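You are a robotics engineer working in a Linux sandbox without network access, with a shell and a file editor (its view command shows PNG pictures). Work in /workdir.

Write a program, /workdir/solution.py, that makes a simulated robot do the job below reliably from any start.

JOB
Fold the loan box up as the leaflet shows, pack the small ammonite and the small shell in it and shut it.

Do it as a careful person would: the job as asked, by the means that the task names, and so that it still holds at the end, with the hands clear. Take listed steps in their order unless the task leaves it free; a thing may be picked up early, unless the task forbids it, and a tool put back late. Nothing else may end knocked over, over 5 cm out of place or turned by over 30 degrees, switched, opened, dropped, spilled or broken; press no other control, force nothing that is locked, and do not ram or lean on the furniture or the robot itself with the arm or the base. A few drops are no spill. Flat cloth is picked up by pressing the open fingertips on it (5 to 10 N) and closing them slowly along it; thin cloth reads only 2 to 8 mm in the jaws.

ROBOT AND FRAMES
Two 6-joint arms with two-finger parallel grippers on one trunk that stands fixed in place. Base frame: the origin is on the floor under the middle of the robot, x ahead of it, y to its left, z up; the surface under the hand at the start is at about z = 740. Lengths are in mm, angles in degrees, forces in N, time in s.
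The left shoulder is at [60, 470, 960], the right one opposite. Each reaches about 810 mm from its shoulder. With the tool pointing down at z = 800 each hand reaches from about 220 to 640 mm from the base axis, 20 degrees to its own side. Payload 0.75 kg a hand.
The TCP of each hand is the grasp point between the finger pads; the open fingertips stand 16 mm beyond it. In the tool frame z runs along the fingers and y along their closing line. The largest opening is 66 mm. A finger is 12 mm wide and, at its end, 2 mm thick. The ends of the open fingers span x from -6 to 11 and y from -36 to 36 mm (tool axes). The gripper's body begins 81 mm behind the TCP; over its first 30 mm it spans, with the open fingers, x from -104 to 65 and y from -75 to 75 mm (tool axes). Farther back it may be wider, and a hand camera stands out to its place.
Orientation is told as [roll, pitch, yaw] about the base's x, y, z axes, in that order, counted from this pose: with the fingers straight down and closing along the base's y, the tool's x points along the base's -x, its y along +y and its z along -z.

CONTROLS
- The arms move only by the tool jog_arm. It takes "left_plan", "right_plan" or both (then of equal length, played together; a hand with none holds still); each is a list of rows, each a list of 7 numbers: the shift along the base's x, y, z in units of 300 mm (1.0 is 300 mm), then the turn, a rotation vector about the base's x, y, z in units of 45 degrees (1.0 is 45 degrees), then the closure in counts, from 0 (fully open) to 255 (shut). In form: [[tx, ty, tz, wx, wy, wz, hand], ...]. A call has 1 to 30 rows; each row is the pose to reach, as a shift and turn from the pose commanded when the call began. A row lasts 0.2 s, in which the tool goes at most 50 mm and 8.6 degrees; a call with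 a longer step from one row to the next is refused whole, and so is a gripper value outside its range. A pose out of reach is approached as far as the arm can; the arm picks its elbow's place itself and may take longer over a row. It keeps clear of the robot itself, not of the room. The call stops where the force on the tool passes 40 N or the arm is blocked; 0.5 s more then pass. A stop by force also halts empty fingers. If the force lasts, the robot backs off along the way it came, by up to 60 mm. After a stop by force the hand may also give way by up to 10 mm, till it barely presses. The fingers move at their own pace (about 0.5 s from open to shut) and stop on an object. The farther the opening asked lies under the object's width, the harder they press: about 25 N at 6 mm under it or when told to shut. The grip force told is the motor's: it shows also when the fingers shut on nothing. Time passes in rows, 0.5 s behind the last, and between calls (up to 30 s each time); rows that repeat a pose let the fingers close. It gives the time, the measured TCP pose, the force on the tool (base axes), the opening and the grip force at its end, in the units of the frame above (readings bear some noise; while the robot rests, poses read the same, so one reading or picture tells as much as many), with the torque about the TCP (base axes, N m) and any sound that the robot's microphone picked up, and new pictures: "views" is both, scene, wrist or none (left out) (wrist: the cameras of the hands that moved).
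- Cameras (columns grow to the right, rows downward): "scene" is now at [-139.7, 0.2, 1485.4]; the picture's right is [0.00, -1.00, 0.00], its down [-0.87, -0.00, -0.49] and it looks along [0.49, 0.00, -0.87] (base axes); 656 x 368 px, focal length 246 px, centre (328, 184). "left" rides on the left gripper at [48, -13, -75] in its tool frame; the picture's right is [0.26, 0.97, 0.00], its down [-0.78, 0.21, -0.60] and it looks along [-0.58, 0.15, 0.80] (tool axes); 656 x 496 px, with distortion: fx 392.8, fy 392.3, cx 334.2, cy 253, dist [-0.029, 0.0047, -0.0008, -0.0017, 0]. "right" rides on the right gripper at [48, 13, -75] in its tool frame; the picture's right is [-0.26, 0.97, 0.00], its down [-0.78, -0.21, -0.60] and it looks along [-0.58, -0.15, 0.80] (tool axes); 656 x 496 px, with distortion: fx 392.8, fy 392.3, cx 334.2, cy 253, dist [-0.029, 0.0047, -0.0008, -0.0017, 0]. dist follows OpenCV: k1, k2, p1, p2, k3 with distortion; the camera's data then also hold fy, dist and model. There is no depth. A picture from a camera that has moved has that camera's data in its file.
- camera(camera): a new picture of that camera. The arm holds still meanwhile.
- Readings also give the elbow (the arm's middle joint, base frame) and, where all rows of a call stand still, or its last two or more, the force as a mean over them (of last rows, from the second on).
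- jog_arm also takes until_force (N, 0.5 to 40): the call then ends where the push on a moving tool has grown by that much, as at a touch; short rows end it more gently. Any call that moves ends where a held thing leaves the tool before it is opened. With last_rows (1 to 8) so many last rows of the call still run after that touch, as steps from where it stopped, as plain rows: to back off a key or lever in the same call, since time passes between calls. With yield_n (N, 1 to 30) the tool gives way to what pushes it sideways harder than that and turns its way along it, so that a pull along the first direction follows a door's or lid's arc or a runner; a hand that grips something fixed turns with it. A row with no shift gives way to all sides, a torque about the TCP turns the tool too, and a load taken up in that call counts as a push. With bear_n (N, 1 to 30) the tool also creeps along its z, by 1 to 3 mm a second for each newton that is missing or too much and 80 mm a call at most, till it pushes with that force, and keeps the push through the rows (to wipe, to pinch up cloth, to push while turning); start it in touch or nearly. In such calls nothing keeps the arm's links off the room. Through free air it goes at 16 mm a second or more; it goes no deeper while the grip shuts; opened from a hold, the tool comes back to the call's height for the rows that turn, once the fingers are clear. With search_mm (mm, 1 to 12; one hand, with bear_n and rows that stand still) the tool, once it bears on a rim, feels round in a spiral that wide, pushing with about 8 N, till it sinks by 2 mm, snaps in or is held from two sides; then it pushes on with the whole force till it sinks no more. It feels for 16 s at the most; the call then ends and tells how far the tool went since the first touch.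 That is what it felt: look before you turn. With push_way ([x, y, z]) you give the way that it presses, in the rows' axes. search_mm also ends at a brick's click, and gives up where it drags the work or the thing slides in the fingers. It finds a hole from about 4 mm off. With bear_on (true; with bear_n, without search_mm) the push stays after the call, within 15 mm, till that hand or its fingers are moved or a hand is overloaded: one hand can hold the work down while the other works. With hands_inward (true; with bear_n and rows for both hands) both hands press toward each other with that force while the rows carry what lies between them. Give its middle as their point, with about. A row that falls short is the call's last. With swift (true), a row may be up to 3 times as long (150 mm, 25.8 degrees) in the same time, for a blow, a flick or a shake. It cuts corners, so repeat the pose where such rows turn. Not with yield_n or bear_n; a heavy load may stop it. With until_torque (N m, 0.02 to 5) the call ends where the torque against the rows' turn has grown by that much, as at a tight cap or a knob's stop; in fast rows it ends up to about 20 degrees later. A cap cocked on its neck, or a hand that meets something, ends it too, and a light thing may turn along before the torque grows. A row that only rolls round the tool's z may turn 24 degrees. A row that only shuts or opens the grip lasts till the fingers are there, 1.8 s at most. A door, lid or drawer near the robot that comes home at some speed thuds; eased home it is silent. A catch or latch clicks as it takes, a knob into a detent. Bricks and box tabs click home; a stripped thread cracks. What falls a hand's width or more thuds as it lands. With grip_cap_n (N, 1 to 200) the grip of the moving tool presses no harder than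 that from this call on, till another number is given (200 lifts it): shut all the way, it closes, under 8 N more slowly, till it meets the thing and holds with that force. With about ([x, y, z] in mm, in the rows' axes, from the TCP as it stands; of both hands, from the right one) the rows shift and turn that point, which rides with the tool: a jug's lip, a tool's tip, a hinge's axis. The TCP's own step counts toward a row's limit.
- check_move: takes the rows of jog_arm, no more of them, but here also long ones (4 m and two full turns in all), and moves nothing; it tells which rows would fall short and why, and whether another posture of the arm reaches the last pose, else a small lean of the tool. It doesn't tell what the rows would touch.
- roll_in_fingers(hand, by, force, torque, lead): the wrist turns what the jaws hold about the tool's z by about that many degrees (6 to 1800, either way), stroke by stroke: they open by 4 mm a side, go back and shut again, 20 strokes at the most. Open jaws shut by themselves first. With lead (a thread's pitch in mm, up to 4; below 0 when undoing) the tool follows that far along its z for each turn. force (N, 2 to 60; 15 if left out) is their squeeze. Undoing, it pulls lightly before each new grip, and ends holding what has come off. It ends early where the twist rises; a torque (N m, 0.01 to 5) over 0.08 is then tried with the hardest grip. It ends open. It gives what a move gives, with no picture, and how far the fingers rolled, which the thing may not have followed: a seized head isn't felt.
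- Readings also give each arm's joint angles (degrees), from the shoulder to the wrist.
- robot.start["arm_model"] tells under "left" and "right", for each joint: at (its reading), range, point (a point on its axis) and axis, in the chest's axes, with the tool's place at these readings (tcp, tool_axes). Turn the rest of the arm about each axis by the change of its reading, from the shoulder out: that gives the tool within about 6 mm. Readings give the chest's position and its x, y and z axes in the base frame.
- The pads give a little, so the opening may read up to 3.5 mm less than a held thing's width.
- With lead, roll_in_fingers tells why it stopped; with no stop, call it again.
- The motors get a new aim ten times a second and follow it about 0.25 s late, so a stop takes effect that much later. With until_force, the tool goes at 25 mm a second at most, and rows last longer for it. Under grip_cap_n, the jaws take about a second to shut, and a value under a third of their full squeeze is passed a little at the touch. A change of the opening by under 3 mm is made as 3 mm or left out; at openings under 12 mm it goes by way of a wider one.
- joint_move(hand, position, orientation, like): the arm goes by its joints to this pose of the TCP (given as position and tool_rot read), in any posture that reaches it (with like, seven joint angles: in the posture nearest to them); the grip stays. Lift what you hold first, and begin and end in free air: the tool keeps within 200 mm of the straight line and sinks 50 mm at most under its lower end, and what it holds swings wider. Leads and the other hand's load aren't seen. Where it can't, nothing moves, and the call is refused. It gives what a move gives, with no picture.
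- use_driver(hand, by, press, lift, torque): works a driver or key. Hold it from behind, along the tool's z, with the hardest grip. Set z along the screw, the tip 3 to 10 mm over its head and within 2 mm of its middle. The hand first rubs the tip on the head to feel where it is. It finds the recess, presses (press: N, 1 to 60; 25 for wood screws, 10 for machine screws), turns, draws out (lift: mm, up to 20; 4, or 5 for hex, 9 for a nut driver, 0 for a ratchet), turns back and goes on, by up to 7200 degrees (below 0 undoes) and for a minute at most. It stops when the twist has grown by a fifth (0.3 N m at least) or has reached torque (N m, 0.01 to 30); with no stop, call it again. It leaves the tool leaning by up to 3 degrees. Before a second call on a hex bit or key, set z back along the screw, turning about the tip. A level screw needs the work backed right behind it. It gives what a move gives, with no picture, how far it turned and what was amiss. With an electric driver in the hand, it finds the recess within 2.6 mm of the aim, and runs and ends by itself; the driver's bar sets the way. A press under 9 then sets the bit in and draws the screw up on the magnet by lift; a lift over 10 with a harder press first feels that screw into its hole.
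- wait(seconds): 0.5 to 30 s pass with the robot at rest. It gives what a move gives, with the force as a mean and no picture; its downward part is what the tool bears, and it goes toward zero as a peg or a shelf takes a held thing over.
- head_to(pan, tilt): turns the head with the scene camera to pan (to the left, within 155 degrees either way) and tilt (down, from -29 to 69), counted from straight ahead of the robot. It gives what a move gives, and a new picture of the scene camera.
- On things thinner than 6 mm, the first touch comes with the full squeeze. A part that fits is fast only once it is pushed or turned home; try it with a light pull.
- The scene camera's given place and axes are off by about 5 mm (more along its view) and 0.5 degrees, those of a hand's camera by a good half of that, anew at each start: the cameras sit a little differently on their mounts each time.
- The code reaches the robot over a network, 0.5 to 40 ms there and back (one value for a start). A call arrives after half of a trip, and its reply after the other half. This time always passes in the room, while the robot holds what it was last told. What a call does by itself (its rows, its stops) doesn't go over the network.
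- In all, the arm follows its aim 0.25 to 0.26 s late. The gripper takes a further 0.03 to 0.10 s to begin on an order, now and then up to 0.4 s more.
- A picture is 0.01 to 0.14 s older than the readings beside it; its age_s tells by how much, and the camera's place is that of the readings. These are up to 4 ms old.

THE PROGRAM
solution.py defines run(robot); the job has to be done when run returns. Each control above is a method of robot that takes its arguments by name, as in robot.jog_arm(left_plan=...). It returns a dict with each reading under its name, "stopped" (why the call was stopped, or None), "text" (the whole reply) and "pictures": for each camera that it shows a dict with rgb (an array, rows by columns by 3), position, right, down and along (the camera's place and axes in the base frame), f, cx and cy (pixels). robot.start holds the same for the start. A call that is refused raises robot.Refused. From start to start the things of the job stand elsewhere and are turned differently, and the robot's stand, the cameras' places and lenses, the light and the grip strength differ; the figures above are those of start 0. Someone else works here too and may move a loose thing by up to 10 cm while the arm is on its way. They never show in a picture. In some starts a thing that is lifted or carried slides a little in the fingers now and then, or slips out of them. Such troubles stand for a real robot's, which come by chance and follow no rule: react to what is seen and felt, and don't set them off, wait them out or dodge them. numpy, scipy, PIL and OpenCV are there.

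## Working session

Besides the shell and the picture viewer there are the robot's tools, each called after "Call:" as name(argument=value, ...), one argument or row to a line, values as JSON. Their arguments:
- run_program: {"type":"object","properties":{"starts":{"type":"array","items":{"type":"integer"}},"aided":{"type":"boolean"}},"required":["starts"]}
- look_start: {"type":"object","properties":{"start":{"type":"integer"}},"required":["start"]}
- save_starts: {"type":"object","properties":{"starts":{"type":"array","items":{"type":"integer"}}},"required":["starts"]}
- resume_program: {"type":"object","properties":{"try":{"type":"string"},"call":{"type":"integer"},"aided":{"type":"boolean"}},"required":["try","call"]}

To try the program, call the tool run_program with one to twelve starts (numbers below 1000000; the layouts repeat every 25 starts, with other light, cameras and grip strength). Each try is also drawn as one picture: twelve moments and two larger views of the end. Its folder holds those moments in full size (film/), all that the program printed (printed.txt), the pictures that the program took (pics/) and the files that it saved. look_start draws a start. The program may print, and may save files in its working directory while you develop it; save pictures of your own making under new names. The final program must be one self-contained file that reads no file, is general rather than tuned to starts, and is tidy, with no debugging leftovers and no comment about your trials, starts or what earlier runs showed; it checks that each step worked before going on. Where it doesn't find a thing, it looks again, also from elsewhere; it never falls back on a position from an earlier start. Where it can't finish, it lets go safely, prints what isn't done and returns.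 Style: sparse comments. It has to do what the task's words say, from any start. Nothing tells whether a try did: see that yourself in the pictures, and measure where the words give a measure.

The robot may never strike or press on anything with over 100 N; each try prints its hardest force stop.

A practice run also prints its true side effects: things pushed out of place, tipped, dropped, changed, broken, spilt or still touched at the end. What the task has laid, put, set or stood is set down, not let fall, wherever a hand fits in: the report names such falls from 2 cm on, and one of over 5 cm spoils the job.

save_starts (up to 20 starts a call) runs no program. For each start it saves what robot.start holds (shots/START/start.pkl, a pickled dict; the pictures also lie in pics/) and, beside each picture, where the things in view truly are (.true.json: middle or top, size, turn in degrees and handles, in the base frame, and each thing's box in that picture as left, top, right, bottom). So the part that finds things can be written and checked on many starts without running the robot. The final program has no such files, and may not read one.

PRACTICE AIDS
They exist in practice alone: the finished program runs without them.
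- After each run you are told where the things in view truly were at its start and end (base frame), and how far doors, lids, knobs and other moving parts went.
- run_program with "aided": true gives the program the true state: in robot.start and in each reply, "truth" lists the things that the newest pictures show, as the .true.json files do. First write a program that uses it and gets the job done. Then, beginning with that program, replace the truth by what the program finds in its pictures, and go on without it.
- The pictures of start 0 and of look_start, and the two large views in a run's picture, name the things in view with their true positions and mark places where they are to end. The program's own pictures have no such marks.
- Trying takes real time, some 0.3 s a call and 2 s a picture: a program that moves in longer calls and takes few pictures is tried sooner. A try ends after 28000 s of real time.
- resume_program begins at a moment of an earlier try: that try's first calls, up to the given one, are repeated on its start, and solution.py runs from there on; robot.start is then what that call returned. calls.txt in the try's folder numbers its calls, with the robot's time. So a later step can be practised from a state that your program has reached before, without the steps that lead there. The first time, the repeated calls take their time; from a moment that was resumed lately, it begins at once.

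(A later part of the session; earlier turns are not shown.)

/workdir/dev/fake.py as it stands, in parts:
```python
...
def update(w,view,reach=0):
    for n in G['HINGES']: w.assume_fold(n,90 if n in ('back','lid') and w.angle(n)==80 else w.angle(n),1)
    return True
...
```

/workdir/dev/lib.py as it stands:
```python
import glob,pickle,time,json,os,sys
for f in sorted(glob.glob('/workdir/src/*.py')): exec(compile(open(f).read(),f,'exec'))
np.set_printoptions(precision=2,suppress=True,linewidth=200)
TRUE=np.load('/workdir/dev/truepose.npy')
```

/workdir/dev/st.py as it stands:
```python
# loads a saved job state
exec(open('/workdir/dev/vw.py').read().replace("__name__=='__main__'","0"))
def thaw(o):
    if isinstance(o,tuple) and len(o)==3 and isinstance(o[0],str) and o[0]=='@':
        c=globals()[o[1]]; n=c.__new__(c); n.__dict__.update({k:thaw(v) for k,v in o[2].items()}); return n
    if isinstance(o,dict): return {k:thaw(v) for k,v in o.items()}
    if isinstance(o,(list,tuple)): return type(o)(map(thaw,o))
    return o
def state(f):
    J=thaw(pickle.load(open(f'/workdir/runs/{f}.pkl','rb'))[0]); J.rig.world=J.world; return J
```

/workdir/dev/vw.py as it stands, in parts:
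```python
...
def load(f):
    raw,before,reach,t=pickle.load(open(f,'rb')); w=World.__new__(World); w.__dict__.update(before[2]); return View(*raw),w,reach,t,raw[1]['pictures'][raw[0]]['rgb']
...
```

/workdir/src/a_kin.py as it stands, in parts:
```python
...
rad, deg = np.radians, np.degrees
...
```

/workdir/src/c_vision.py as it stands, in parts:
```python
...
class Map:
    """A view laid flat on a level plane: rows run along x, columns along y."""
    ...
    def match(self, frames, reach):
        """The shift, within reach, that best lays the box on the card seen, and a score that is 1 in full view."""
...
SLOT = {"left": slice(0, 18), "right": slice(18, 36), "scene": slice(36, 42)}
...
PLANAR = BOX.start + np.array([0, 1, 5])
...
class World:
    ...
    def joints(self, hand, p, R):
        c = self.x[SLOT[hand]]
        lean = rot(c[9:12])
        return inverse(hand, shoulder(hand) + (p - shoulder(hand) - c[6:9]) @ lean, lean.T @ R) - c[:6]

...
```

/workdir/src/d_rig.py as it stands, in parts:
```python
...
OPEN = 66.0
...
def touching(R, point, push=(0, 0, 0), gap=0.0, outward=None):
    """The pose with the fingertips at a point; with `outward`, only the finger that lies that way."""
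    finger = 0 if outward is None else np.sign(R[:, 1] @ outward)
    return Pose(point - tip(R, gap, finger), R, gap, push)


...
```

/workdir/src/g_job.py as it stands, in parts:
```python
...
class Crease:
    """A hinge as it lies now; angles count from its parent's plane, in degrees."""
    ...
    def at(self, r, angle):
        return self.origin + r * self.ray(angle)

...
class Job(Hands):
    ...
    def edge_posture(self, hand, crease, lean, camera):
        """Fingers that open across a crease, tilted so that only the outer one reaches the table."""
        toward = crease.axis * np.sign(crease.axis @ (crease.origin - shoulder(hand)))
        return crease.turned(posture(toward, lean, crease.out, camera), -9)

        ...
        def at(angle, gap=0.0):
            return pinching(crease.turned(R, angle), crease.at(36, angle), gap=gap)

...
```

Call:
run_program(
  starts=[0,2,4,5,6,7],
  aided=true,
)

```text
start 0: the program ran to its end; ended at 1187 s after 527 calls; force stops 0; side effects: none; picture: runs/051_start0/film.png
truly, at the start (base frame, mm): loan box middle [353.0, -214.0, 741.0], turned 37.0 degrees; small ammonite middle [370.0, 270.0, 751.0], turned -174.0 degrees; loan box inside top [352.0, -213.0, 743.0], turned 37.0 degrees; small shell middle [322.0, 154.0, 751.0], turned -172.0 degrees; loan box front wall middle [409.0, -290.0, 741.0], turned to -0.0 degrees (shut 90.0, open 0.0); loan box wall top middle [426.0, -312.0, 741.0], turned to -0.0 degrees (shut 90.0, open 0.0); loan box inner wall middle [442.0, -334.0, 741.0], turned to 0.0 degrees (shut 90.0, open 0.0); loan box right front ear middle [495.0, -227.0, 741.0], turned to -0.0 degrees (shut 90.0, open 0.0); loan box left front ear middle [325.0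, -354.0, 741.0], turned to -0.0 degrees (shut 90.0, open 0.0); loan box right side middle [438.0, -151.0, 741.0], turned to -0.0 degrees (shut 90.0, open 0.0); loan box left side middle [268.0, -278.0, 741.0], turned to -0.0 degrees (shut 90.0, open 0.0); loan box right lid wing middle [319.0, -9.0, 741.0], turned to 0.0 degrees (shut 90.0, open 0.0); loan box back wall middle [297.0, -139.0, 741.0], turned to -0.0 degrees (shut 90.0, open 0.0); loan box right back ear middle [383.0, -76.0, 741.0], turned to 0.0 degrees (shut 90.0, open 0.0); loan box left back ear middle [213.0, -203.0, 741.0], turned to 0.0 degrees (shut 90.0, open 0.0); loan box lid flap middle [194.0, -1.0, 741.0], turned to 0.0 degrees (shut 90.0, open 0.0)
truly, at the end (base frame, mm): loan box middle [362.0, 107.0, 741.0], turned -179.0 degrees; girdle plate middle [370.0, 678.0, 801.0], turned 0.0 degrees; loan box wall top middle [361.0, 174.0, 791.0], turned to 82.8 degrees (shut 90.0, open 0.0); loan box front wall middle [361.0, 177.0, 766.0], turned to 89.4 degrees (shut 90.0, open 0.0); loan box inner wall middle [361.0, 170.0, 767.0], turned to 96.3 degrees (shut 90.0, open 0.0); loan box lid flap middle [361.0, 165.0, 770.0], turned to 87.1 degrees (shut 90.0, open 0.0); loan box left front ear middle [414.0, 174.0, 766.0], turned to 89.6 degrees (shut 90.0, open 0.0); girdle plate middle [370.0, 723.0, 801.0], turned 0.0 degrees; girdle holder middle [370.0, 700.0, 750.0], turned -90.0 degrees; loan box lid middle [362.0, 100.0, 790.0], turned to 92.5 degrees (shut 90.0, open 0.0); loan box right side middle [280.0, 107.0, 766.0], turned to 89.2 degrees (shut 90.0, open 0.0); loan box right lid wing middle [285.0, 103.0, 772.0], turned to 90.0 degrees (shut 90.0, open 0.0); skull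 middle [215.0, 752.0, 752.0], turned -90.0 degrees; loan box left lid wing middle [437.0, 104.0, 772.0], turned to 94.5 degrees (shut 90.0, open 0.0); loan box left side middle [443.0, 108.0, 766.0], turned to 89.2 degrees (shut 90.0, open 0.0); loan box back wall middle [362.0, 37.0, 766.0], turned to 87.4 degrees (shut 90.0, open 0.0)
truly, parts that move: loan box front wall turns from 90 (shut) to 0 (open) degrees: -0 at the start, -1.8 to 91.3 on the way, 89.4 at the end; loan box wall top turns from 90 (shut) to 0 (open) degrees: -0 at the start, -0.4 to 82.9 on the way, 82.8 at the end; loan box inner wall turns from 90 (shut) to 0 (open) degrees: 0 at the start, 0 to 116.2 on the way, 96.3 at the end; loan box right front ear turns from 90 (shut) to 0 (open) degrees: -0 at the start, -8.8 to 150.1 on the way, 89.6 at the end; loan box left front ear turns from 90 (shut) to 0 (open) degrees: -0 at the start, -6.9 to 148.7 on the way, 89.6 at the end; loan box right side turns from 90 (shut) to 0 (open) degrees: -0 at the start, -0 to 138.8 on the way, 89.2 at the end; loan box left side turns from 90 (shut) to 0 (open) degrees: -0 at the start, -0 to 137.9 on the way, 89.2 at the end; loan box right lid wing turns from 90 (shut) to 0 (open) degrees: 0 at the start, 0 to 154.2 on the way, 90 at the end
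== s7 call 332 t=748
== s8 call 426 t=955
== s9 call 474 t=1056
== s10 call 525 t=1175

start 2: the program ran to its end; ended at 527 s after 240 calls; force stops 0; side effects: loan box is still touched; picture: runs/051_start2/film.png
truly, at the start (base frame, mm): loan box middle [461.0, -87.0, 741.0], turned 144.0 degrees; small ammonite middle [480.0, 168.0, 751.0], turned -65.0 degrees; loan box inside top [460.0, -89.0, 743.0], turned 144.0 degrees; small shell middle [332.0, 170.0, 751.0], turned 50.0 degrees; loan box right front ear middle [431.0, 52.0, 741.0], turned to -0.0 degrees (shut 90.0, open 0.0); loan box right back ear middle [320.0, -101.0, 741.0], turned to 0.0 degrees (shut 90.0, open 0.0); loan box right lid wing middle [275.0, -181.0, 741.0], turned to 0.0 degrees (shut 90.0, open 0.0); loan box back wall middle [406.0, -163.0, 741.0], turned to -0.0 degrees (shut 90.0, open 0.0); loan box lid middle [354.0, -235.0, 741.0], turned to -0.0 degrees (shut 90.0, open 0.0); loan box right side middle [375.0, -25.0, 741.0], turned to -0.0 degrees (shut 90.0, open 0.0); loan box inner wall middle [548.0, 33.0, 741.0], turned to 0.0 degrees (shut 90.0, open 0.0); loan box wall top middle [532.0, 11.0, 741.0], turned to -0.0 degrees (shut 90.0, open 0.0); loan box lid flap middle [304.0, -303.0, 741.0], turned to 0.0 degrees (shut 90.0, open 0.0); loan box front wall middle [516.0, -11.0, 741.0], turned to -0.0 degrees (shut 90.0, open 0.0); loan box left lid wing middle [429.0, -293.0, 741.0], turned to 0.0 degrees (shut 90.0, open 0.0); loan box left back ear middle [492.0, -225.0, 741.0], turned to 0.0 degrees (shut 90.0, open 0.0)
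truly, at the end (base frame, mm): loan box middle [361.0, 12.0, 741.0], turned 180.0 degrees; small ammonite middle [382.0, 274.0, 751.0], turned -65.0 degrees; loan box inside top [361.0, 10.0, 743.0], turned 180.0 degrees; small shell middle [479.0, 275.0, 751.0], turned 50.0 degrees; loan box right side middle [255.0, 12.0, 742.0], turned to 0.0 degrees (shut 90.0, open 0.0); loan box front wall middle [361.0, 106.0, 742.0], turned to 0.0 degrees (shut 90.0, open 0.0); loan box right front ear middle [255.0, 107.0, 742.0], turned to 0.0 degrees (shut 90.0, open 0.0); loan box wall top middle [361.0, 133.0, 742.0], turned to -0.0 degrees (shut 90.0, open 0.0); loan box back wall middle [361.0, -82.0, 742.0], turned to 0.0 degrees (shut 90.0, open 0.0); loan box right back ear middle [255.0, -81.0, 742.0], turned to 0.1 degrees (shut 90.0, open 0.0); loan box inner wall middle [361.0, 161.0, 742.0], turned to 0.0 degrees (shut 90.0, open 0.0); loan box left side middle [467.0, 12.0, 742.0], turned to 0.0 degrees (shut 90.0, open 0.0); loan box left front ear middle [467.0, 107.0, 742.0], turned to -0.0 degrees (shut 90.0, open 0.0); loan box left back ear middle [467.0, -82.0, 742.0], turned to 0.0 degrees (shut 90.0, open 0.0); loan box lid middle [361.0, -171.0, 742.0], turned to -0.0 degrees (shut 90.0, open 0.0); loan box right lid wing middle [265.0, -173.0, 742.0], turned to 0.0 degrees (shut 90.0, open 0.0)
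truly, parts that move: loan box right front ear turns from 90 (shut) to 0 (open) degrees: -0 at the start, -0 to -0 on the way, 0 at the end; loan box right back ear turns from 90 (shut) to 0 (open) degrees: 0 at the start, 0 to 0.1 on the way, 0.1 at the end; loan box right lid wing turns from 90 (shut) to 0 (open) degrees: 0 at the start, 0 to 0 on the way, 0 at the end; loan box back wall turns from 90 (shut) to 0 (open) degrees: -0 at the start, -0 to -0 on the way, 0 at the end; loan box lid turns from 90 (shut) to 0 (open) degrees: -0 at the start, -0 to -0 on the way, -0 at the end; loan box right side turns from 90 (shut) to 0 (open) degrees: -0 at the start, -0 to -0 on the way, 0 at the end; loan box inner wall turns from 90 (shut) to 0 (open) degrees: 0 at the start, 0 to 0 on the way, 0 at the end; loan box wall top turns from 90 (shut) to 0 (open) degrees: -0 at the start, -0 to -0 on the way, -0 at the end
  !230 ['fold', 'sweep', 'move'] right apart 31 platform 189 card 62 q2+7.1
  !231 ['sweep', 'push', 'move'] right apart 14 platform 143 card 62 q2+2.1
FAILED Trouble('the far side does not stay up')
== end call 240 t=527

start 4: the program ran to its end; ended at 1120 s after 483 calls; force stops 0; side effects: none; picture: runs/051_start4/film.png
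truly, at the start (base frame, mm): loan box middle [440.0, -141.0, 741.0], turned 144.0 degrees; small ammonite middle [320.0, 226.0, 751.0], turned -29.0 degrees; loan box inside top [439.0, -143.0, 743.0], turned 144.0 degrees; small shell middle [393.0, 120.0, 751.0], turned -149.0 degrees; loan box back wall middle [384.0, -217.0, 741.0], turned to -0.0 degrees (shut 90.0, open 0.0); loan box right back ear middle [299.0, -153.0, 741.0], turned to 0.0 degrees (shut 90.0, open 0.0); loan box lid middle [332.0, -288.0, 741.0], turned to -0.0 degrees (shut 90.0, open 0.0); loan box right lid wing middle [253.0, -234.0, 741.0], turned to 0.0 degrees (shut 90.0, open 0.0); loan box right front ear middle [411.0, -2.0, 741.0], turned to -0.0 degrees (shut 90.0, open 0.0); loan box left back ear middle [470.0, -279.0, 741.0], turned to 0.0 degrees (shut 90.0, open 0.0); loan box right side middle [355.0, -78.0, 741.0], turned to -0.0 degrees (shut 90.0, open 0.0); loan box left lid wing middle [407.0, -347.0, 741.0], turned to 0.0 degrees (shut 90.0, open 0.0); loan box left side middle [525.0, -204.0, 741.0], turned to -0.0 degrees (shut 90.0, open 0.0); loan box lid flap middle [282.0, -355.0, 741.0], turned to 0.0 degrees (shut 90.0, open 0.0); loan box front wall middle [496.0, -66.0, 741.0], turned to -0.0 degrees (shut 90.0, open 0.0); loan box wall top middle [512.0, -43.0, 741.0], turned to -0.0 degrees (shut 90.0, open 0.0)
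truly, at the end (base frame, mm): loan box middle [356.0, 108.0, 741.0], turned -180.0 degrees; loan box wall top middle [356.0, 174.0, 791.0], turned to 86.5 degrees (shut 90.0, open 0.0); loan box front wall middle [356.0, 177.0, 766.0], turned to 89.4 degrees (shut 90.0, open 0.0); loan box right front ear middle [303.0, 174.0, 766.0], turned to 89.6 degrees (shut 90.0, open 0.0); loan box inner wall middle [356.0, 170.0, 767.0], turned to 92.6 degrees (shut 90.0, open 0.0); loan box lid flap middle [356.0, 165.0, 770.0], turned to 87.0 degrees (shut 90.0, open 0.0); girdle plate middle [470.0, 678.0, 801.0], turned 0.0 degrees; loan box lid middle [356.0, 101.0, 790.0], turned to 92.6 degrees (shut 90.0, open 0.0); loan box right lid wing middle [280.0, 103.0, 772.0], turned to 91.3 degrees (shut 90.0, open 0.0); loan box right side middle [274.0, 108.0, 766.0], turned to 89.2 degrees (shut 90.0, open 0.0); girdle plate middle [470.0, 723.0, 801.0], turned 0.0 degrees; girdle holder middle [470.0, 700.0, 750.0], turned -90.0 degrees; skull middle [315.0, 752.0, 752.0], turned -90.0 degrees; loan box left side middle [438.0, 108.0, 766.0], turned to 89.2 degrees (shut 90.0, open 0.0); loan box back wall middle [356.0, 37.0, 766.0], turned to 87.4 degrees (shut 90.0, open 0.0)
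truly, parts that move: loan box back wall turns from 90 (shut) to 0 (open) degrees: -0 at the start, -3.2 to 90.5 on the way, 87.4 at the end; loan box right back ear turns from 90 (shut) to 0 (open) degrees: 0 at the start, -12.8 to 149.5 on the way, 89.4 at the end; loan box lid turns from 90 (shut) to 0 (open) degrees: -0 at the start, -0.1 to 92.6 on the way, 92.6 at the end; loan box right lid wing turns from 90 (shut) to 0 (open) degrees: 0 at the start, 0 to 156.7 on the way, 91.3 at the end; loan box right front ear turns from 90 (shut) to 0 (open) degrees: -0 at the start, -12.8 to 150.2 on the way, 89.6 at the end; loan box left back ear turns from 90 (shut) to 0 (open) degrees: 0 at the start, -6.6 to 147.5 on the way, 89.4 at the end; loan box right side turns from 90 (shut) to 0 (open) degrees: -0 at the start, -0 to 140.7 on the way, 89.2 at the end; loan box left lid wing turns from 90 (shut) to 0 (open) degrees: 0 at the start, 0 to 163 on the way, 94.8 at the end
== s7 call 302 t=686
== s8 call 392 t=903
== s9 call 435 t=1001
== s10 call 481 t=1112

start 5: the program ran to its end; ended at 1084 s after 463 calls; force stops 0; side effects: none; picture: runs/051_start5/film.png
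truly, at the start (base frame, mm): loan box middle [426.0, -197.0, 741.0], turned 149.0 degrees; small ammonite middle [410.0, 97.0, 751.0], turned 84.0 degrees; loan box inside top [425.0, -198.0, 743.0], turned 149.0 degrees; small shell middle [279.0, -17.0, 751.0], turned 37.0 degrees; loan box left back ear middle [469.0, -331.0, 741.0], turned to 0.0 degrees (shut 90.0, open 0.0); loan box left side middle [517.0, -251.0, 741.0], turned to -0.0 degrees (shut 90.0, open 0.0); loan box back wall middle [378.0, -278.0, 741.0], turned to -0.0 degrees (shut 90.0, open 0.0); loan box left lid wing middle [413.0, -405.0, 741.0], turned to 0.0 degrees (shut 90.0, open 0.0); loan box lid middle [333.0, -354.0, 741.0], turned to -0.0 degrees (shut 90.0, open 0.0); loan box left front ear middle [566.0, -170.0, 741.0], turned to -0.0 degrees (shut 90.0, open 0.0); loan box right front ear middle [384.0, -61.0, 741.0], turned to -0.0 degrees (shut 90.0, open 0.0); loan box front wall middle [474.0, -116.0, 741.0], turned to -0.0 degrees (shut 90.0, open 0.0); loan box right back ear middle [287.0, -223.0, 741.0], turned to 0.0 degrees (shut 90.0, open 0.0); loan box right side middle [335.0, -143.0, 741.0], turned to -0.0 degrees (shut 90.0, open 0.0); loan box wall top middle [488.0, -93.0, 741.0], turned to -0.0 degrees (shut 90.0, open 0.0); loan box right lid wing middle [249.0, -307.0, 741.0], turned to 0.0 degrees (shut 90.0, open 0.0)
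truly, at the end (base frame, mm): loan box middle [356.0, 108.0, 741.0], turned -179.0 degrees; girdle plate middle [420.0, 578.0, 801.0], turned 0.0 degrees; girdle plate middle [420.0, 623.0, 801.0], turned 0.0 degrees; girdle holder middle [420.0, 600.0, 750.0], turned -90.0 degrees; loan box wall top middle [355.0, 174.0, 791.0], turned to 87.2 degrees (shut 90.0, open 0.0); skull middle [265.0, 652.0, 752.0], turned -90.0 degrees; loan box right front ear middle [302.0, 173.0, 766.0], turned to 89.6 degrees (shut 90.0, open 0.0); loan box front wall middle [355.0, 177.0, 766.0], turned to 89.4 degrees (shut 90.0, open 0.0); loan box inner wall middle [355.0, 170.0, 767.0], turned to 92.0 degrees (shut 90.0, open 0.0); loan box lid flap middle [355.0, 166.0, 770.0], turned to 87.0 degrees (shut 90.0, open 0.0); loan box lid middle [356.0, 101.0, 790.0], turned to 92.6 degrees (shut 90.0, open 0.0); loan box right side middle [274.0, 107.0, 766.0], turned to 89.2 degrees (shut 90.0, open 0.0); loan box right lid wing middle [279.0, 103.0, 772.0], turned to 91.5 degrees (shut 90.0, open 0.0); loan box left side middle [438.0, 109.0, 766.0], turned to 89.2 degrees (shut 90.0, open 0.0); narrow tail bone middle [260.0, 788.0, 772.0], turned 0.0 degrees; loan box right back ear middle [303.0, 41.0, 766.0], turned to 89.4 degrees (shut 90.0, open 0.0)
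truly, parts that move: loan box left back ear turns from 90 (shut) to 0 (open) degrees: 0 at the start, -5.6 to 148 on the way, 89.4 at the end; loan box left side turns from 90 (shut) to 0 (open) degrees: -0 at the start, -0 to 137.2 on the way, 89.2 at the end; loan box back wall turns from 90 (shut) to 0 (open) degrees: -0 at the start, -0.8 to 90.5 on the way, 87.4 at the end; loan box left lid wing turns from 90 (shut) to 0 (open) degrees: 0 at the start, 0 to 162.4 on the way, 94.4 at the end; loan box lid turns from 90 (shut) to 0 (open) degrees: -0 at the start, -0 to 92.7 on the way, 92.6 at the end; loan box left front ear turns from 90 (shut) to 0 (open) degrees: -0 at the start, -5.6 to 147.5 on the way, 89.6 at the end; loan box right front ear turns from 90 (shut) to 0 (open) degrees: -0 at the start, -16.2 to 149.6 on the way, 89.6 at the end; loan box front wall turns from 90 (shut) to 0 (open) degrees: -0 at the start, -1.1 to 91 on the way, 89.4 at the end
== s7 call 294 t=672
== s8 call 375 t=869
== s9 call 417 t=966
== s10 call 461 t=1076

start 6: the program ran to its end; ended at 1200 s after 531 calls; force stops 0; side effects: none; picture: runs/051_start6/film.png
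truly, at the start (base frame, mm): loan box middle [380.0, -123.0, 741.0], turned 174.0 degrees; small ammonite middle [440.0, 81.0, 751.0], turned 108.0 degrees; loan box inside top [380.0, -125.0, 743.0], turned 174.0 degrees; small shell middle [581.0, 101.0, 751.0], turned -70.0 degrees; loan box inner wall middle [395.0, 25.0, 741.0], turned to 0.0 degrees (shut 90.0, open 0.0); loan box back wall middle [371.0, -216.0, 741.0], turned to -0.0 degrees (shut 90.0, open 0.0); loan box wall top middle [392.0, -2.0, 741.0], turned to -0.0 degrees (shut 90.0, open 0.0); loan box right front ear middle [284.0, -18.0, 741.0], turned to -0.0 degrees (shut 90.0, open 0.0); loan box lid middle [363.0, -304.0, 741.0], turned to -0.0 degrees (shut 90.0, open 0.0); loan box right back ear middle [266.0, -206.0, 741.0], turned to 0.0 degrees (shut 90.0, open 0.0); loan box front wall middle [389.0, -30.0, 741.0], turned to -0.0 degrees (shut 90.0, open 0.0); loan box left back ear middle [477.0, -226.0, 741.0], turned to 0.0 degrees (shut 90.0, open 0.0); loan box right lid wing middle [268.0, -298.0, 741.0], turned to 0.0 degrees (shut 90.0, open 0.0); loan box right side middle [275.0, -113.0, 741.0], turned to -0.0 degrees (shut 90.0, open 0.0); loan box left lid wing middle [457.0, -317.0, 741.0], turned to 0.0 degrees (shut 90.0, open 0.0); loan box left side middle [486.0, -133.0, 741.0], turned to -0.0 degrees (shut 90.0, open 0.0)
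truly, at the end (base frame, mm): loan box middle [353.0, 104.0, 741.0], turned 178.0 degrees; girdle plate middle [470.0, 628.0, 801.0], turned 0.0 degrees; loan box wall top middle [355.0, 170.0, 791.0], turned to 83.5 degrees (shut 90.0, open 0.0); loan box right front ear middle [302.0, 171.0, 766.0], turned to 89.6 degrees (shut 90.0, open 0.0); loan box front wall middle [355.0, 173.0, 766.0], turned to 89.4 degrees (shut 90.0, open 0.0); loan box inner wall middle [355.0, 166.0, 767.0], turned to 95.7 degrees (shut 90.0, open 0.0); loan box lid flap middle [355.0, 161.0, 771.0], turned to 87.1 degrees (shut 90.0, open 0.0); girdle plate middle [470.0, 673.0, 801.0], turned 0.0 degrees; skull middle [315.0, 702.0, 752.0], turned -90.0 degrees; girdle holder middle [470.0, 650.0, 750.0], turned -90.0 degrees; loan box lid middle [352.0, 97.0, 791.0], turned to 92.5 degrees (shut 90.0, open 0.0); loan box right side middle [271.0, 107.0, 766.0], turned to 89.2 degrees (shut 90.0, open 0.0); loan box right lid wing middle [276.0, 102.0, 772.0], turned to 92.9 degrees (shut 90.0, open 0.0); loan box left side middle [434.0, 101.0, 766.0], turned to 89.2 degrees (shut 90.0, open 0.0); loan box right back ear middle [296.0, 40.0, 766.0], turned to 89.4 degrees (shut 90.0, open 0.0); loan box back wall middle [350.0, 34.0, 766.0], turned to 87.4 degrees (shut 90.0, open 0.0)
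truly, parts that move: loan box inner wall turns from 90 (shut) to 0 (open) degrees: 0 at the start, 0 to 114.4 on the way, 95.7 at the end; loan box back wall turns from 90 (shut) to 0 (open) degrees: -0 at the start, -2.2 to 90.5 on the way, 87.4 at the end; loan box wall top turns from 90 (shut) to 0 (open) degrees: -0 at the start, -0.1 to 83.6 on the way, 83.5 at the end; loan box right front ear turns from 90 (shut) to 0 (open) degrees: -0 at the start, -12.6 to 150 on the way, 89.6 at the end; loan box lid turns from 90 (shut) to 0 (open) degrees: -0 at the start, -0.1 to 92.5 on the way, 92.5 at the end; loan box right back ear turns from 90 (shut) to 0 (open) degrees: 0 at the start, -12.6 to 148.6 on the way, 89.4 at the end; loan box front wall turns from 90 (shut) to 0 (open) degrees: -0 at the start, -2.9 to 91.1 on the way, 89.4 at the end; loan box left back ear turns from 90 (shut) to 0 (open) degrees: 0 at the start, -3.2 to 149.7 on the way, 89.4 at the end
== s7 call 318 t=700
== s8 call 441 t=985
== s9 call 483 t=1081
== s10 call 529 t=1192

start 7: the program ran to its end; ended at 1054 s after 447 calls; force stops 0; side effects: none; picture: runs/051_start7/film.png
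truly, at the start (base frame, mm): loan box middle [385.0, -104.0, 741.0], turned 143.0 degrees; small ammonite middle [427.0, 163.0, 751.0], turned 103.0 degrees; loan box inside top [384.0, -105.0, 743.0], turned 143.0 degrees; small shell middle [495.0, 255.0, 751.0], turned -82.0 degrees; loan box right front ear middle [358.0, 36.0, 741.0], turned to -0.0 degrees (shut 90.0, open 0.0); loan box right side middle [300.0, -40.0, 741.0], turned to -0.0 degrees (shut 90.0, open 0.0); loan box right back ear middle [244.0, -114.0, 741.0], turned to 0.0 degrees (shut 90.0, open 0.0); loan box inner wall middle [475.0, 15.0, 741.0], turned to 0.0 degrees (shut 90.0, open 0.0); loan box back wall middle [328.0, -179.0, 741.0], turned to -0.0 degrees (shut 90.0, open 0.0); loan box wall top middle [458.0, -7.0, 741.0], turned to -0.0 degrees (shut 90.0, open 0.0); loan box front wall middle [441.0, -29.0, 741.0], turned to -0.0 degrees (shut 90.0, open 0.0); loan box right lid wing middle [197.0, -194.0, 741.0], turned to 0.0 degrees (shut 90.0, open 0.0); loan box lid middle [274.0, -249.0, 741.0], turned to 0.0 degrees (shut 90.0, open 0.0); loan box left side middle [469.0, -168.0, 741.0], turned to -0.0 degrees (shut 90.0, open 0.0); loan box left back ear middle [413.0, -242.0, 741.0], turned to 0.0 degrees (shut 90.0, open 0.0); loan box left front ear middle [527.0, -93.0, 741.0], turned to -0.0 degrees (shut 90.0, open 0.0)
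truly, at the end (base frame, mm): loan box middle [362.0, 107.0, 741.0], turned 180.0 degrees; girdle plate middle [370.0, 678.0, 801.0], turned 0.0 degrees; loan box wall top middle [362.0, 173.0, 791.0], turned to 86.4 degrees (shut 90.0, open 0.0); loan box right front ear middle [309.0, 173.0, 766.0], turned to 89.6 degrees (shut 90.0, open 0.0); loan box front wall middle [362.0, 176.0, 766.0], turned to 89.4 degrees (shut 90.0, open 0.0); loan box inner wall middle [362.0, 169.0, 767.0], turned to 92.8 degrees (shut 90.0, open 0.0); loan box lid flap middle [362.0, 165.0, 770.0], turned to 87.0 degrees (shut 90.0, open 0.0); girdle plate middle [370.0, 723.0, 801.0], turned 0.0 degrees; girdle holder middle [370.0, 700.0, 750.0], turned -90.0 degrees; loan box lid middle [362.0, 100.0, 790.0], turned to 92.6 degrees (shut 90.0, open 0.0); loan box right side middle [280.0, 107.0, 766.0], turned to 89.2 degrees (shut 90.0, open 0.0); loan box right lid wing middle [285.0, 103.0, 772.0], turned to 90.3 degrees (shut 90.0, open 0.0); skull middle [215.0, 752.0, 752.0], turned -90.0 degrees; loan box left side middle [444.0, 107.0, 766.0], turned to 89.2 degrees (shut 90.0, open 0.0); loan box right back ear middle [307.0, 41.0, 766.0], turned to 89.5 degrees (shut 90.0, open 0.0); loan box back wall middle [362.0, 37.0, 766.0], turned to 87.4 degrees (shut 90.0, open 0.0)
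truly, parts that move: loan box right front ear turns from 90 (shut) to 0 (open) degrees: -0 at the start, -15.9 to 150 on the way, 89.6 at the end; loan box right side turns from 90 (shut) to 0 (open) degrees: -0 at the start, -0 to 141.8 on the way, 89.2 at the end; loan box right back ear turns from 90 (shut) to 0 (open) degrees: 0 at the start, -15.9 to 149.7 on the way, 89.5 at the end; loan box inner wall turns from 90 (shut) to 0 (open) degrees: 0 at the start, 0 to 115.7 on the way, 92.8 at the end; loan box back wall turns from 90 (shut) to 0 (open) degrees: -0 at the start, -0.9 to 90.5 on the way, 87.4 at the end; loan box wall top turns from 90 (shut) to 0 (open) degrees: -0 at the start, -0.2 to 90 on the way, 86.4 at the end; loan box front wall turns from 90 (shut) to 0 (open) degrees: -0 at the start, -1.3 to 91.1 on the way, 89.4 at the end; loan box right lid wing turns from 90 (shut) to 0 (open) degrees: 0 at the start, 0 to 155.4 on the way, 90.3 at the end
== s7 call 276 t=646
== s8 call 356 t=840
== s9 call 398 t=934
== s10 call 445 t=1046
```

```bash
cd /workdir && sed -n '/== s3/,$p' runs/051_start2/log.txt | cut -c1-210 | head -60; grep -n "see" runs/051_start2/log.txt | sed -n '1,40p' | cut -c1-100 | awk 'NR%2==0'
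```

```text
== s3 call 121 t=272
 see126 r 30 ok 198 198 0 box[-8.5 -1.8] 0.3
  !127 ['pry', 'travel', 'move'] right apart 38 platform 156 card 63 q2+2.9
   [127] right hand out of reach, approached as far as the arm can: row 6 (row 6: joint 2 at its end (1 is at the shoulder); short by 3.0 mm and 0.0 degrees)
  127 travel   r tip[-107.3   -4.4   89.1] e[-0.6  0.3 78.3] F[ 0.1 -0.4  0.6] g65.9
  !128 ['fold', 'pry', 'settle'] right apart 40 platform 198 card 63 q2+2.9
  128 pry   r tip[-107.6   -5.1   88.3] e[-0.9 -0.3 77.5] F[-0.9 -1.7  1.2] g65.9
  !129 ['fold', 'pry', 'settle'] right apart 40 platform 198 card 63 q2+2.9
  129 pry   r tip[-107.6   -5.1   88.3] e[-0.9 -0.3 77.5] F[-0.8 -0.9  0.6] g65.9
  !130 ['fold', 'pry', 'settle'] right apart 40 platform 198 card 63 q2+2.9
  130 pry   r tip[-106.2   -5.4   88.8] e[ 0.4 -0.6 77.9] F[1.2 1.3 0.3] g65.9
  !131 ['fold', 'pry', 'settle'] right apart 40 platform 198 card 63 q2+2.9
  131 pry   r tip[-105.8   -4.9   85.9] e[ 0.8 -0.1 75. ] F[-0.5 -1.7 -0.4] g65.9
  !132 ['raise_sides', 'fold', 'pry'] right apart 37 platform 196 card 58 q2+3.4
  132 pry   r tip[-98.3   1.5  58.4] e[ 6.   5.7 52.5] F[-5.1 -3.7 -1.8] g65.9
  !133 ['raise_sides', 'fold', 'pry'] right apart 99 platform 170 card 57 q2+0.9
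  133 pry box=(357,12,179)  l tip[ 44.3 -12.4   5.5] e[-0.9 -1.   0.5] F[ 8.8 -4.5 28.3] g19.9 r tip[-26.   -8.2  72.1] e[46.3 -4.7 23.2] F[-3.  -2.5 -1.2] g65.9
  134 pry   l tip[ 44.2 -12.5   5.5] e[-0.9 -1.   0.6] F[ 3.1 -2.3 27.5] g19.9 r tip[-83.1  -1.  116.4] e[ 1.7  3.7 59.4] F[4.4 5.2 0.3] g65.9
  !135 ['fold', 'sweep', 'move'] right apart 29 platform 185 card 62 q2+2.2
  135 sweep   r tip[-103.7   -7.1   79.9] e[ 1.5 -2.3 69.8] F[-2.8 -2.1  0. ] g65.9
  136 sweep   r tip[-28.4  -0.4  69.8] e[16.2  3.6 44.5] F[-3.  -4.  -1.3] g14.0
  138 sweep   r tip[-63.3  -1.8 101. ] e[ 3.6  2.7 60.1] F[4.2 4.4 0.9] g55.0
  139 sweep   r tip[-68.2  -4.2 149.5] e[ 3.8  0.4 63.7] F[ 2.1  2.7 -0.7] g55.0
 see141 r 30 ok 181 226 2 box[-8.9 -2.2] 0.6 FS=-0~4(0) FFE=-2~3(0) FBE=-4~1(0)
 see143 r 30 ok 218 226 1 box[-9.2 -1.6] 0.5 FS=1~3(0) FBE=-3~1(0)
 see145 r 30 ok 213 212 0 box[-8.7 -2.1] 0.7 FS=-0~1(0)
  !146 ['pry', 'travel', 'move'] right apart 41 platform 104 card 64 q2+4.3 q3+0.5
   [146] right hand out of reach, approached as far as the arm can: row 15 (row 15: the arm is stretched; short by 14.0 mm and 0.0 degrees)
  146 travel   r tip[-95.7   8.1 146.4] e[ 10.7  12.6 135.6] F[3.6 3.3 0.2] g65.9
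  !147 ['fold', 'pry', 'settle'] right apart 41 platform 200 card 64 q2+4.3
  147 pry   r tip[-95.3   8.8 138.6] e[ 11.   13.2 127.7] F[-2.3 -2.  -0.1] g65.9
  !148 ['fold', 'pry', 'settle'] right apart 41 platform 200 card 64 q2+4.3
  148 pry   r tip[-93.8  10.2 129.6] e[ 12.3  14.5 118.7] F[-4.5 -4.5 -0.9] g65.9
  !149 ['fold', 'pry', 'settle'] right apart 41 platform 200 card 64 q2+4.3
  149 pry   r tip[-94.2   8.4 134. ] e[ 11.9  12.8 123.1] F[-1.5 -0.2 -0.5] g65.9
  !150 ['fold', 'pry', 'settle'] right apart 41 platform 200 card 64 q2+4.3
  150 pry   r tip[-93.    8.6 135.1] e[ 13.1  13.  124.2] F[1.2 1.5 0.5] g65.9
  !151 ['raise_sides', 'fold', 'pry'] right apart 38 platform 198 card 58 q2+4.5
  151 pry   r tip[-89.4  16.8 113.7] e[ 14.5  20.6 107.9] F[ 2.   1.8 -0.5] g65.9
  !152 ['raise_sides', 'fold', 'pry'] right apart 99 platform 173 card 58 q2+1.8
  152 pry box=(359,12,180)  l tip[ 44.6 -13.9   5.4] e[-2.2 -0.9  0.5] F[ 8.7 -0.8 26.1] g19.9 r tip[-11.4   9.3 112.4] e[60.3 12.1 63.5] F[-5.  -5.2 -0.3] g65.9
  153 pry   l tip[ 44.6 -14.    5.4] e[-2.2 -1.   0.4] F[ 0.6  0.1 28.1] g19.9 r tip[-69.3  18.5 157.3] e[ 14.8  22.6 100.2] F[ 3.7  4.5 -1.2] g65.9
  !154 ['fold', 'sweep', 'move'] right apart 31 platform 187 card 63 q2+3.4
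  154 sweep   r tip[-93.9  11.5 137.4] e[ 10.9  16.  127.3] F[ 4.5  3.8 -1.2] g65.9
  !155 ['sweep', 'push', 'move'] right apart 12 platform 140 card 62 q2+0.3
  155 sweep   r tip[-16.4  18.1 112. ] e[27.7 21.7 86.6] F[-3.5 -4.1 -0.4] g14.0
  157 sweep   r tip[-50.2  17.2 141.4] e[ 16.1  21.2 100.4] F[ 4.1  4.8 -0.8] g55.0
  158 sweep   r tip[-57.7  15.7 200.1] e[ 13.7  20.  114.1] F[ 4.4  4.9 -1.3] g55.0
 see160 r 30 ok 215 249 3 box[-8.2 -1.7] -0.0 FS=2~4(0) FFE=-4~1(0) FBE=-4~1(0)
   [161] right hand out of reach, approached as far as the arm can: row 11 (row 11: the arm is stretched; short by 6.0 mm and 2.0 degrees)
 see162 r 30 ok 232 242 1 box[-8.6 -1.6] -0.1 FS=3~3(0) FFE=-3~1(0) FBE=-3~1(0)
 see164 r 30 ok 281 283 5 box[-8.5 -2. ] -0.1 FS=-0~1(0)
  !165 ['pry', 'travel', 'move'] right apart 41 platform 105 card 63 q2+6.5 q3+0.5
  165 travel   r tip[-92.    8.8 153.2] e[ 14.4  13.5 142.4] F[-4.6 -5.1  0.7] g64.0
  !166 ['fold', 'pry', 'settle'] right apart 41 platform 201 card 63 q2+6.5
  166 pry   r tip[-93.1   6.6 164.4] e[ 13.6  11.6 153.5] F[-0.9 -1.5 -1.4] g64.0
  !167 ['fold', 'pry', 'settle'] right apart 41 platform 201 card 63 q2+6.5
  167 pry   r tip[-93.2   6.3 164.5] e[ 13.4  11.3 153.6] F[-1.4 -1.5 -0.5] g64.0
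  !168 ['fold', 'pry', 'settle'] right apart 41 platform 201 card 63 q2+6.5
  168 pry   r tip[-93.7   5.9 165.9] e[ 13.   10.9 155. ] F[ 2.8  1.6 -1.1] g64.0
3: see6 l 60 ok 250 251 2 box[ -5.4 -11.2] -0.1
5: see10 l 60 ok 279 278 2 box[-4.5 -8.2] -0.1
7: see12 l 30 NO 0 0 0 
9: see12 l 50 NO 0 0 0 
11: see14 l 30 NO 0 0 0 
13: see14 l 50 NO 0 0 0 
15: see18 l 60 ok 122 124 1 box[-4.3 -7.8] -0.1
17: see24 r 60 ok 141 144 3 box[-1.7 -4.8] 0.0
19: see28 r 60 ok 233 233 1 box[-1.1 -4.8] 0.1
21: see30 r 30 NO 0 0 0 
23: see30 r 50 NO 0 0 0 
26: see35 r 60 ok 222 221 4 box[-1.4 -4.9] 0.0
51: see76 r 30 ok 263 262 18 box[-4.8 -2.4] 0.3
55: see89 r 30 ok 287 285 1 box[-7.6 -1.9] 0.4
57: see94 r 60 ok 167 168 1 box[-7.7 -1.6] 0.3
59: see98 r 60 ok 219 219 3 box[-7.8 -1.7] 0.3
61: see102 r 60 ok 240 247 1 box[-7.8 -1.8] 0.3
63: see108 l 60 ok 291 290 1 box[-7.7 -1.7] 0.3
65: see110 l 30 NO 0 0 0 
67: see110 l 50 NO 0 0 0 
```

```bash
cd /workdir && cat > dev/sm.py <<'E'
# usage: sm.py 051 : how often each action ran, refused views and odd replies
import sys,glob,re,collections
for d in sorted(glob.glob(f'/workdir/runs/{sys.argv[1]}_start*'),key=lambda d:int(d.split('start')[1])):
    try: L=open(d+'/log.txt').read().split('\n')
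    except Exception: continue
    out=[];cur=[];prev=None
    for l in L:
        m=re.match(r'  (\d+) (\w+)',l)
        if l.startswith('=='): 
            c=collections.Counter(cur); out.append(l.split()[1]+':'+','.join(f'{k}{v if v>1 else ""}' for k,v in c.items())); cur=[]; prev=None
        elif l.startswith(' see'):
            if ' NO ' in l: cur.append('NO')
            prev=None
        elif l.startswith('   ['): cur.append('click' if 'click' in l else '['+l.split('] ')[1][:40]+']')
        elif l.startswith('  !'): cur.append('!')
        elif l.startswith('FAILED'): cur.append(l[:80])
        elif m and m[2] in ('pry','sweep','turn_ear','bend_rim','seat_tabs','pick','stow','swing_lid','lift_lid','nudge','drag','press_lid') and m[2]!=prev: cur.append(m[2]); prev=m[2]
    print(d.split('/')[-1],' '.join(out))
E
python3 dev/sm.py 051
```

```text
051_start0 s1: s2:pick s3:drag6,NO6 s4:pry2,sweep2,drag s5:drag2,turn_ear4 s6:pry,sweep s7:bend_rim,seat_tabs,click s8:drag2,pry3,sweep3 s9:pick2,stow2 s10:lift_lid,swing_lid
051_start2 s1:NO12,!2 s2:pick s3:drag3,NO4 end:!53,[right hand out of reach, approached as f]3,pry6,sweep6,FAILED Trouble('the far side does not stay up')
051_start4 s1: s2:pick s3:drag3,NO4 s4:pry2,sweep2,drag s5:drag2,turn_ear4 s6:pry,sweep s7:bend_rim,seat_tabs,click s8:drag3,pry3,sweep3 s9:pick2,stow2 s10:lift_lid,swing_lid
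051_start5 s1:NO4 s2:pick s3:drag2,NO4 s4:pry2,sweep2,drag s5:drag2,turn_ear4 s6:pry,sweep s7:bend_rim,seat_tabs,click s8:drag2,pry3,sweep3 s9:pick2,stow2 s10:lift_lid,swing_lid
051_start6 s1:NO8 s2:pick s3:drag2,NO12 s4:pry3,sweep3,drag s5:drag2,turn_ear4 s6:pry,sweep s7:bend_rim,seat_tabs,click s8:drag4,pry4,sweep4 s9:pick2,stow2 s10:lift_lid,swing_lid
051_start7 s1: s2:pick s3:drag2,NO8 s4:pry2,sweep2,drag s5:drag2,turn_ear4 s6:pry,sweep s7:bend_rim,seat_tabs,click s8:drag2,pry3,sweep3 s9:pick2,stow2 s10:lift_lid,swing_lid
```

```bash
cd /workdir && cat > /tmp/t.py <<'E'
exec(open('/workdir/dev/st.py').read())
for n in (0,2,4,5,6,7):
    J=state(f'051_start{n}/s3'); w=J.world; c=Crease(w,'far side'); out=[]
    for lean,along in ((20,0),(25,0),(30,0),(20,25),(25,25)):
        c=Crease(w,'far side',along)
        R=J.edge_posture('right',c,lean,-1); p=touching(R,c.at(49.4+8,0),gap=OPEN,outward=c.out); q=deg(w.joints('right',p.p,p.R)); out.append(q[1:3].round(0))
    print(n,w.x[PLANAR][:2].round(),c.axis.round(),'foot',w.x[SLOT['right']][6:9].round(),'err',deg(w.x[SLOT['right']][:6]).round(1),*out)
E
python3 /tmp/t.py; grep -n "^127\b\|^ *127" runs/051_start2/calls.txt | cut -c1-300; grep -c NO runs/051_start*/log.txt;  grep -B1 -A1 " NO " runs/051_start6/log.txt | head -20; ls runs/051_start6/view*
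```

```text
0 [352.  13.] [-0. -1. -0.] foot [ 3. -4. -1.] err [-0.3  0.3  0.   2.6  1.2  0. ] [67. 37.] [63. 46.] [60. 54.] [61. 49.] [58. 56.]
2 [347.  11.] [-0. -1. -0.] foot [-10.  -2.  -1.] err [ 0.8  0.1 -0.1 -1.7 -1.1  1.2] [73. 24.] [67. 38.] [63. 47.] [64. 42.] [61. 50.]
4 [348.   8.] [-0. -1. -0.] foot [-0.  1. -1.] err [-0.1  0.4  0.   2.2  0.8 -1. ] [67. 37.] [63. 46.] [60. 53.] [61. 49.] [58. 56.]
5 [352.   5.] [-0. -1. -0.] foot [ 3.  1. -1.] err [-0.2  0.4 -0.4  1.6  1.5 -1.1] [65. 40.] [62. 49.] [59. 56.] [60. 52.] [57. 58.]
6 [348.   5.] [ 0. -1. -0.] foot [ 5.  4. -0.] err [ 0.2  0.3  0.4 -1.1  0.9  6.5] [65. 41.] [62. 49.] [59. 55.] [60. 51.] [57. 58.]
7 [347.  10.] [-0. -1. -0.] foot [3. 2. 1.] err [ 2.2 -0.   0.4 -5.5  0.6 -0. ] [65. 40.] [62. 49.] [59. 56.] [60. 51.] [57. 58.]
127:127 285.2 s jog_arm
runs/051_start0/log.txt:6
runs/051_start2/log.txt:16
runs/051_start4/log.txt:4
runs/051_start5/log.txt:8
runs/051_start6/log.txt:20
runs/051_start7/log.txt:8
 see5 l 60 ok 224 289 5 box[6.4 0.5] 0.4
 see7 l 60 NO 29 265 8 
 see7 l 30 NO 44 255 9 
 see7 l 130 NO 56 280 2 
 see7 l 50 NO 60 262 15 
 see9 l 60 ok 197 246 3 box[6.3 1. ] 0.4
 see11 l 60 ok 223 223 1 box[5.7 0.2] 0.5
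 see13 l 60 NO 0 0 0 
 see13 l 30 NO 0 0 0 
 see13 l 130 NO 0 0 0 
 see13 l 50 NO 0 0 0 
 see15 l 60 ok 212 211 2 box[6.  0.8] 0.4
--
 see98 r 60 ok 108 107 2 box[-0.2  3.6] 0.2
 see100 r 60 NO 0 0 0 
 see100 r 30 NO 0 0 0 
 see100 r 130 NO 0 0 0 
 see100 r 50 NO 0 0 0 
 see102 r 60 ok 210 248 1 box[-0.2  3.6] 0.2
--
runs/051_start6/view100_130.pkl
runs/051_start6/view100_30.pkl
runs/051_start6/view100_50.pkl
runs/051_start6/view100_60.pkl
runs/051_start6/view111_130.pkl
runs/051_start6/view111_30.pkl
runs/051_start6/view111_50.pkl
runs/051_start6/view111_60.pkl
runs/051_start6/view122_130.pkl
runs/051_start6/view122_30.pkl
runs/051_start6/view122_50.pkl
runs/051_start6/view122_60.pkl
runs/051_start6/view13_130.pkl
runs/051_start6/view13_30.pkl
runs/051_start6/view13_50.pkl
runs/051_start6/view13_60.pkl
runs/051_start6/view7_130.pkl
runs/051_start6/view7_30.pkl
runs/051_start6/view7_50.pkl
runs/051_start6/view7_60.pkl
```

```bash
cd /workdir && grep -h -o "hand out of reach.*" runs/*/log.txt runs/*/printed.txt | sed 's/[0-9.]\+/N/g' | sort | uniq -c | sort -rn | head; grep -h "^   \[" runs/*/log.txt | sed 's/[0-9.-]\+/N/g' | cut -c1-140 | sort | uniq -c | sort -rn | head -12; python3 dev/vw.py runs/051_start6/view7_60.pkl runs/051_start6/view13_60.pkl runs/051_start6/view100_60.pkl runs/051_start6/view111_60.pkl
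```

```text
      8 hand out of reach, approached as far as the arm can: row N (row N: joint N at its end (N is at the shoulder); short by N mm and N degrees)
      2 hand out of reach, approached as far as the arm can: row N (row N: the arm is stretched; short by N mm and N degrees)
      7    [N] heard: click, click
      2    [N] right hand out of reach, approached as far as the arm can: row N (row N: the arm is stretched; short by N mm and N degrees)
      1    [N] right hand out of reach, approached as far as the arm can: row N (row N: joint N at its end (N is at the shoulder); short by N mm and
runs/051_start6/view7_60.pkl False (np.int64(29), np.int64(265), np.float64(8.259902972760694)) []
runs/051_start6/view13_60.pkl False 0 []
runs/051_start6/view100_60.pkl False 0 []
runs/051_start6/view111_60.pkl False 0 []
```

View /workdir/m.png

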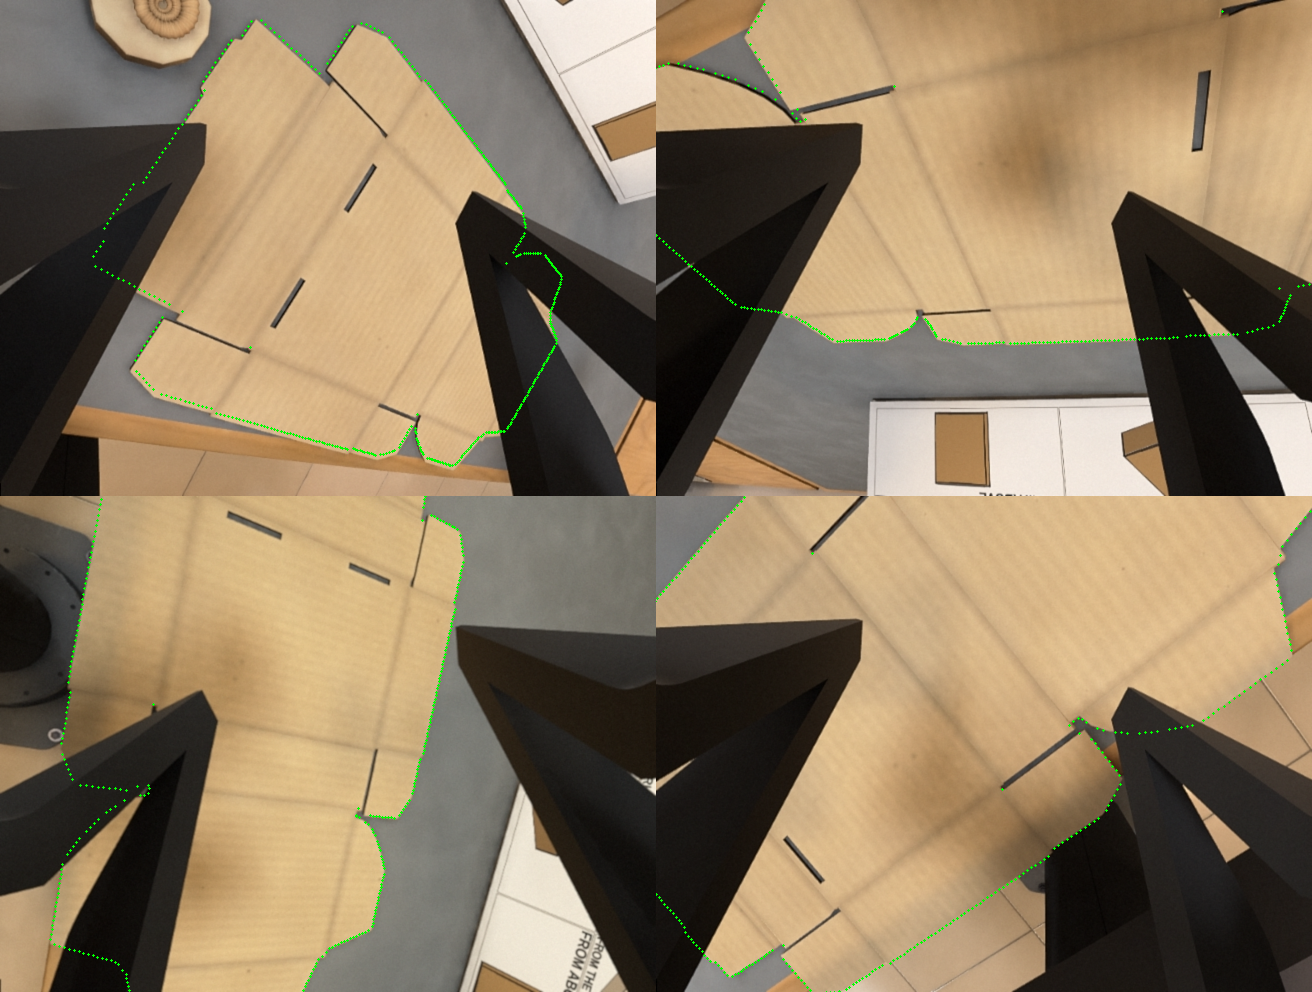

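```bash
cd /workdir && cat > /tmp/t.py <<'E'
exec(open('/workdir/dev/st.py').read())
for f in sorted(glob.glob('runs/051_start*/view*_60.pkl')):
    v,w,reach,t,rgb=load(f); tb=Map(v,v.given,(255,-450),(525,300),4.0); vals=tb.warmth[tb.seen]
    ok=w.update(v,reach); print(f[9:],ok,getattr(w,'quality',None) and np.round(w.quality),len(vals),np.percentile(vals,[1,3,10,30,50]).round(3).tolist())
E
python3 /tmp/t.py
```

```text
start0/view129_60.pkl False [100. 102.   2.] 5139 [-0.125, -0.122, -0.011, -0.002, 0.0]
start2/view110_60.pkl False [291. 290.   1.] 3200 [-0.126, -0.123, -0.012, -0.004, 0.0]
start2/view12_60.pkl False [279. 278.   2.] 2561 [-0.134, -0.132, -0.124, -0.003, -0.0]
start2/view14_60.pkl False [0 0 0] 3542 [-0.126, -0.124, -0.02, -0.003, -0.0]
start2/view30_60.pkl False [233. 233.   1.] 2075 [-0.137, -0.134, -0.017, -0.007, 0.002]
start4/view96_60.pkl False [150. 225.   2.] 4539 [-0.138, -0.134, -0.129, -0.007, -0.001]
start5/view106_60.pkl False [233. 233.   1.] 2793 [-0.134, -0.132, -0.012, -0.005, 0.0]
start5/view32_60.pkl False [183. 182.   2.] 4756 [-0.153, -0.151, -0.141, -0.002, 0.002]
start6/view100_60.pkl False [108. 107.   2.] 6131 [-0.134, -0.128, -0.123, -0.005, -0.001]
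start6/view111_60.pkl False [ 93. 149.   0.] 3103 [-0.136, -0.128, -0.014, -0.005, 0.0]
start6/view122_60.pkl False [ 86. 161.   1.] 3965 [-0.008, -0.006, -0.001, 0.118, 0.127]
start6/view13_60.pkl False [223. 223.   1.] 4474 [-0.133, -0.131, -0.122, -0.004, -0.0]
start6/view7_60.pkl False [ 29. 265.   8.] 6190 [-0.142, -0.13, -0.036, -0.003, 0.0]
start7/view80_60.pkl False [342. 342.  18.] 4706 [-0.134, -0.132, -0.073, -0.002, 0.0]
start7/view84_60.pkl False [211. 212.   2.] 3929 [-0.146, -0.14, -0.132, -0.002, 0.002]
```

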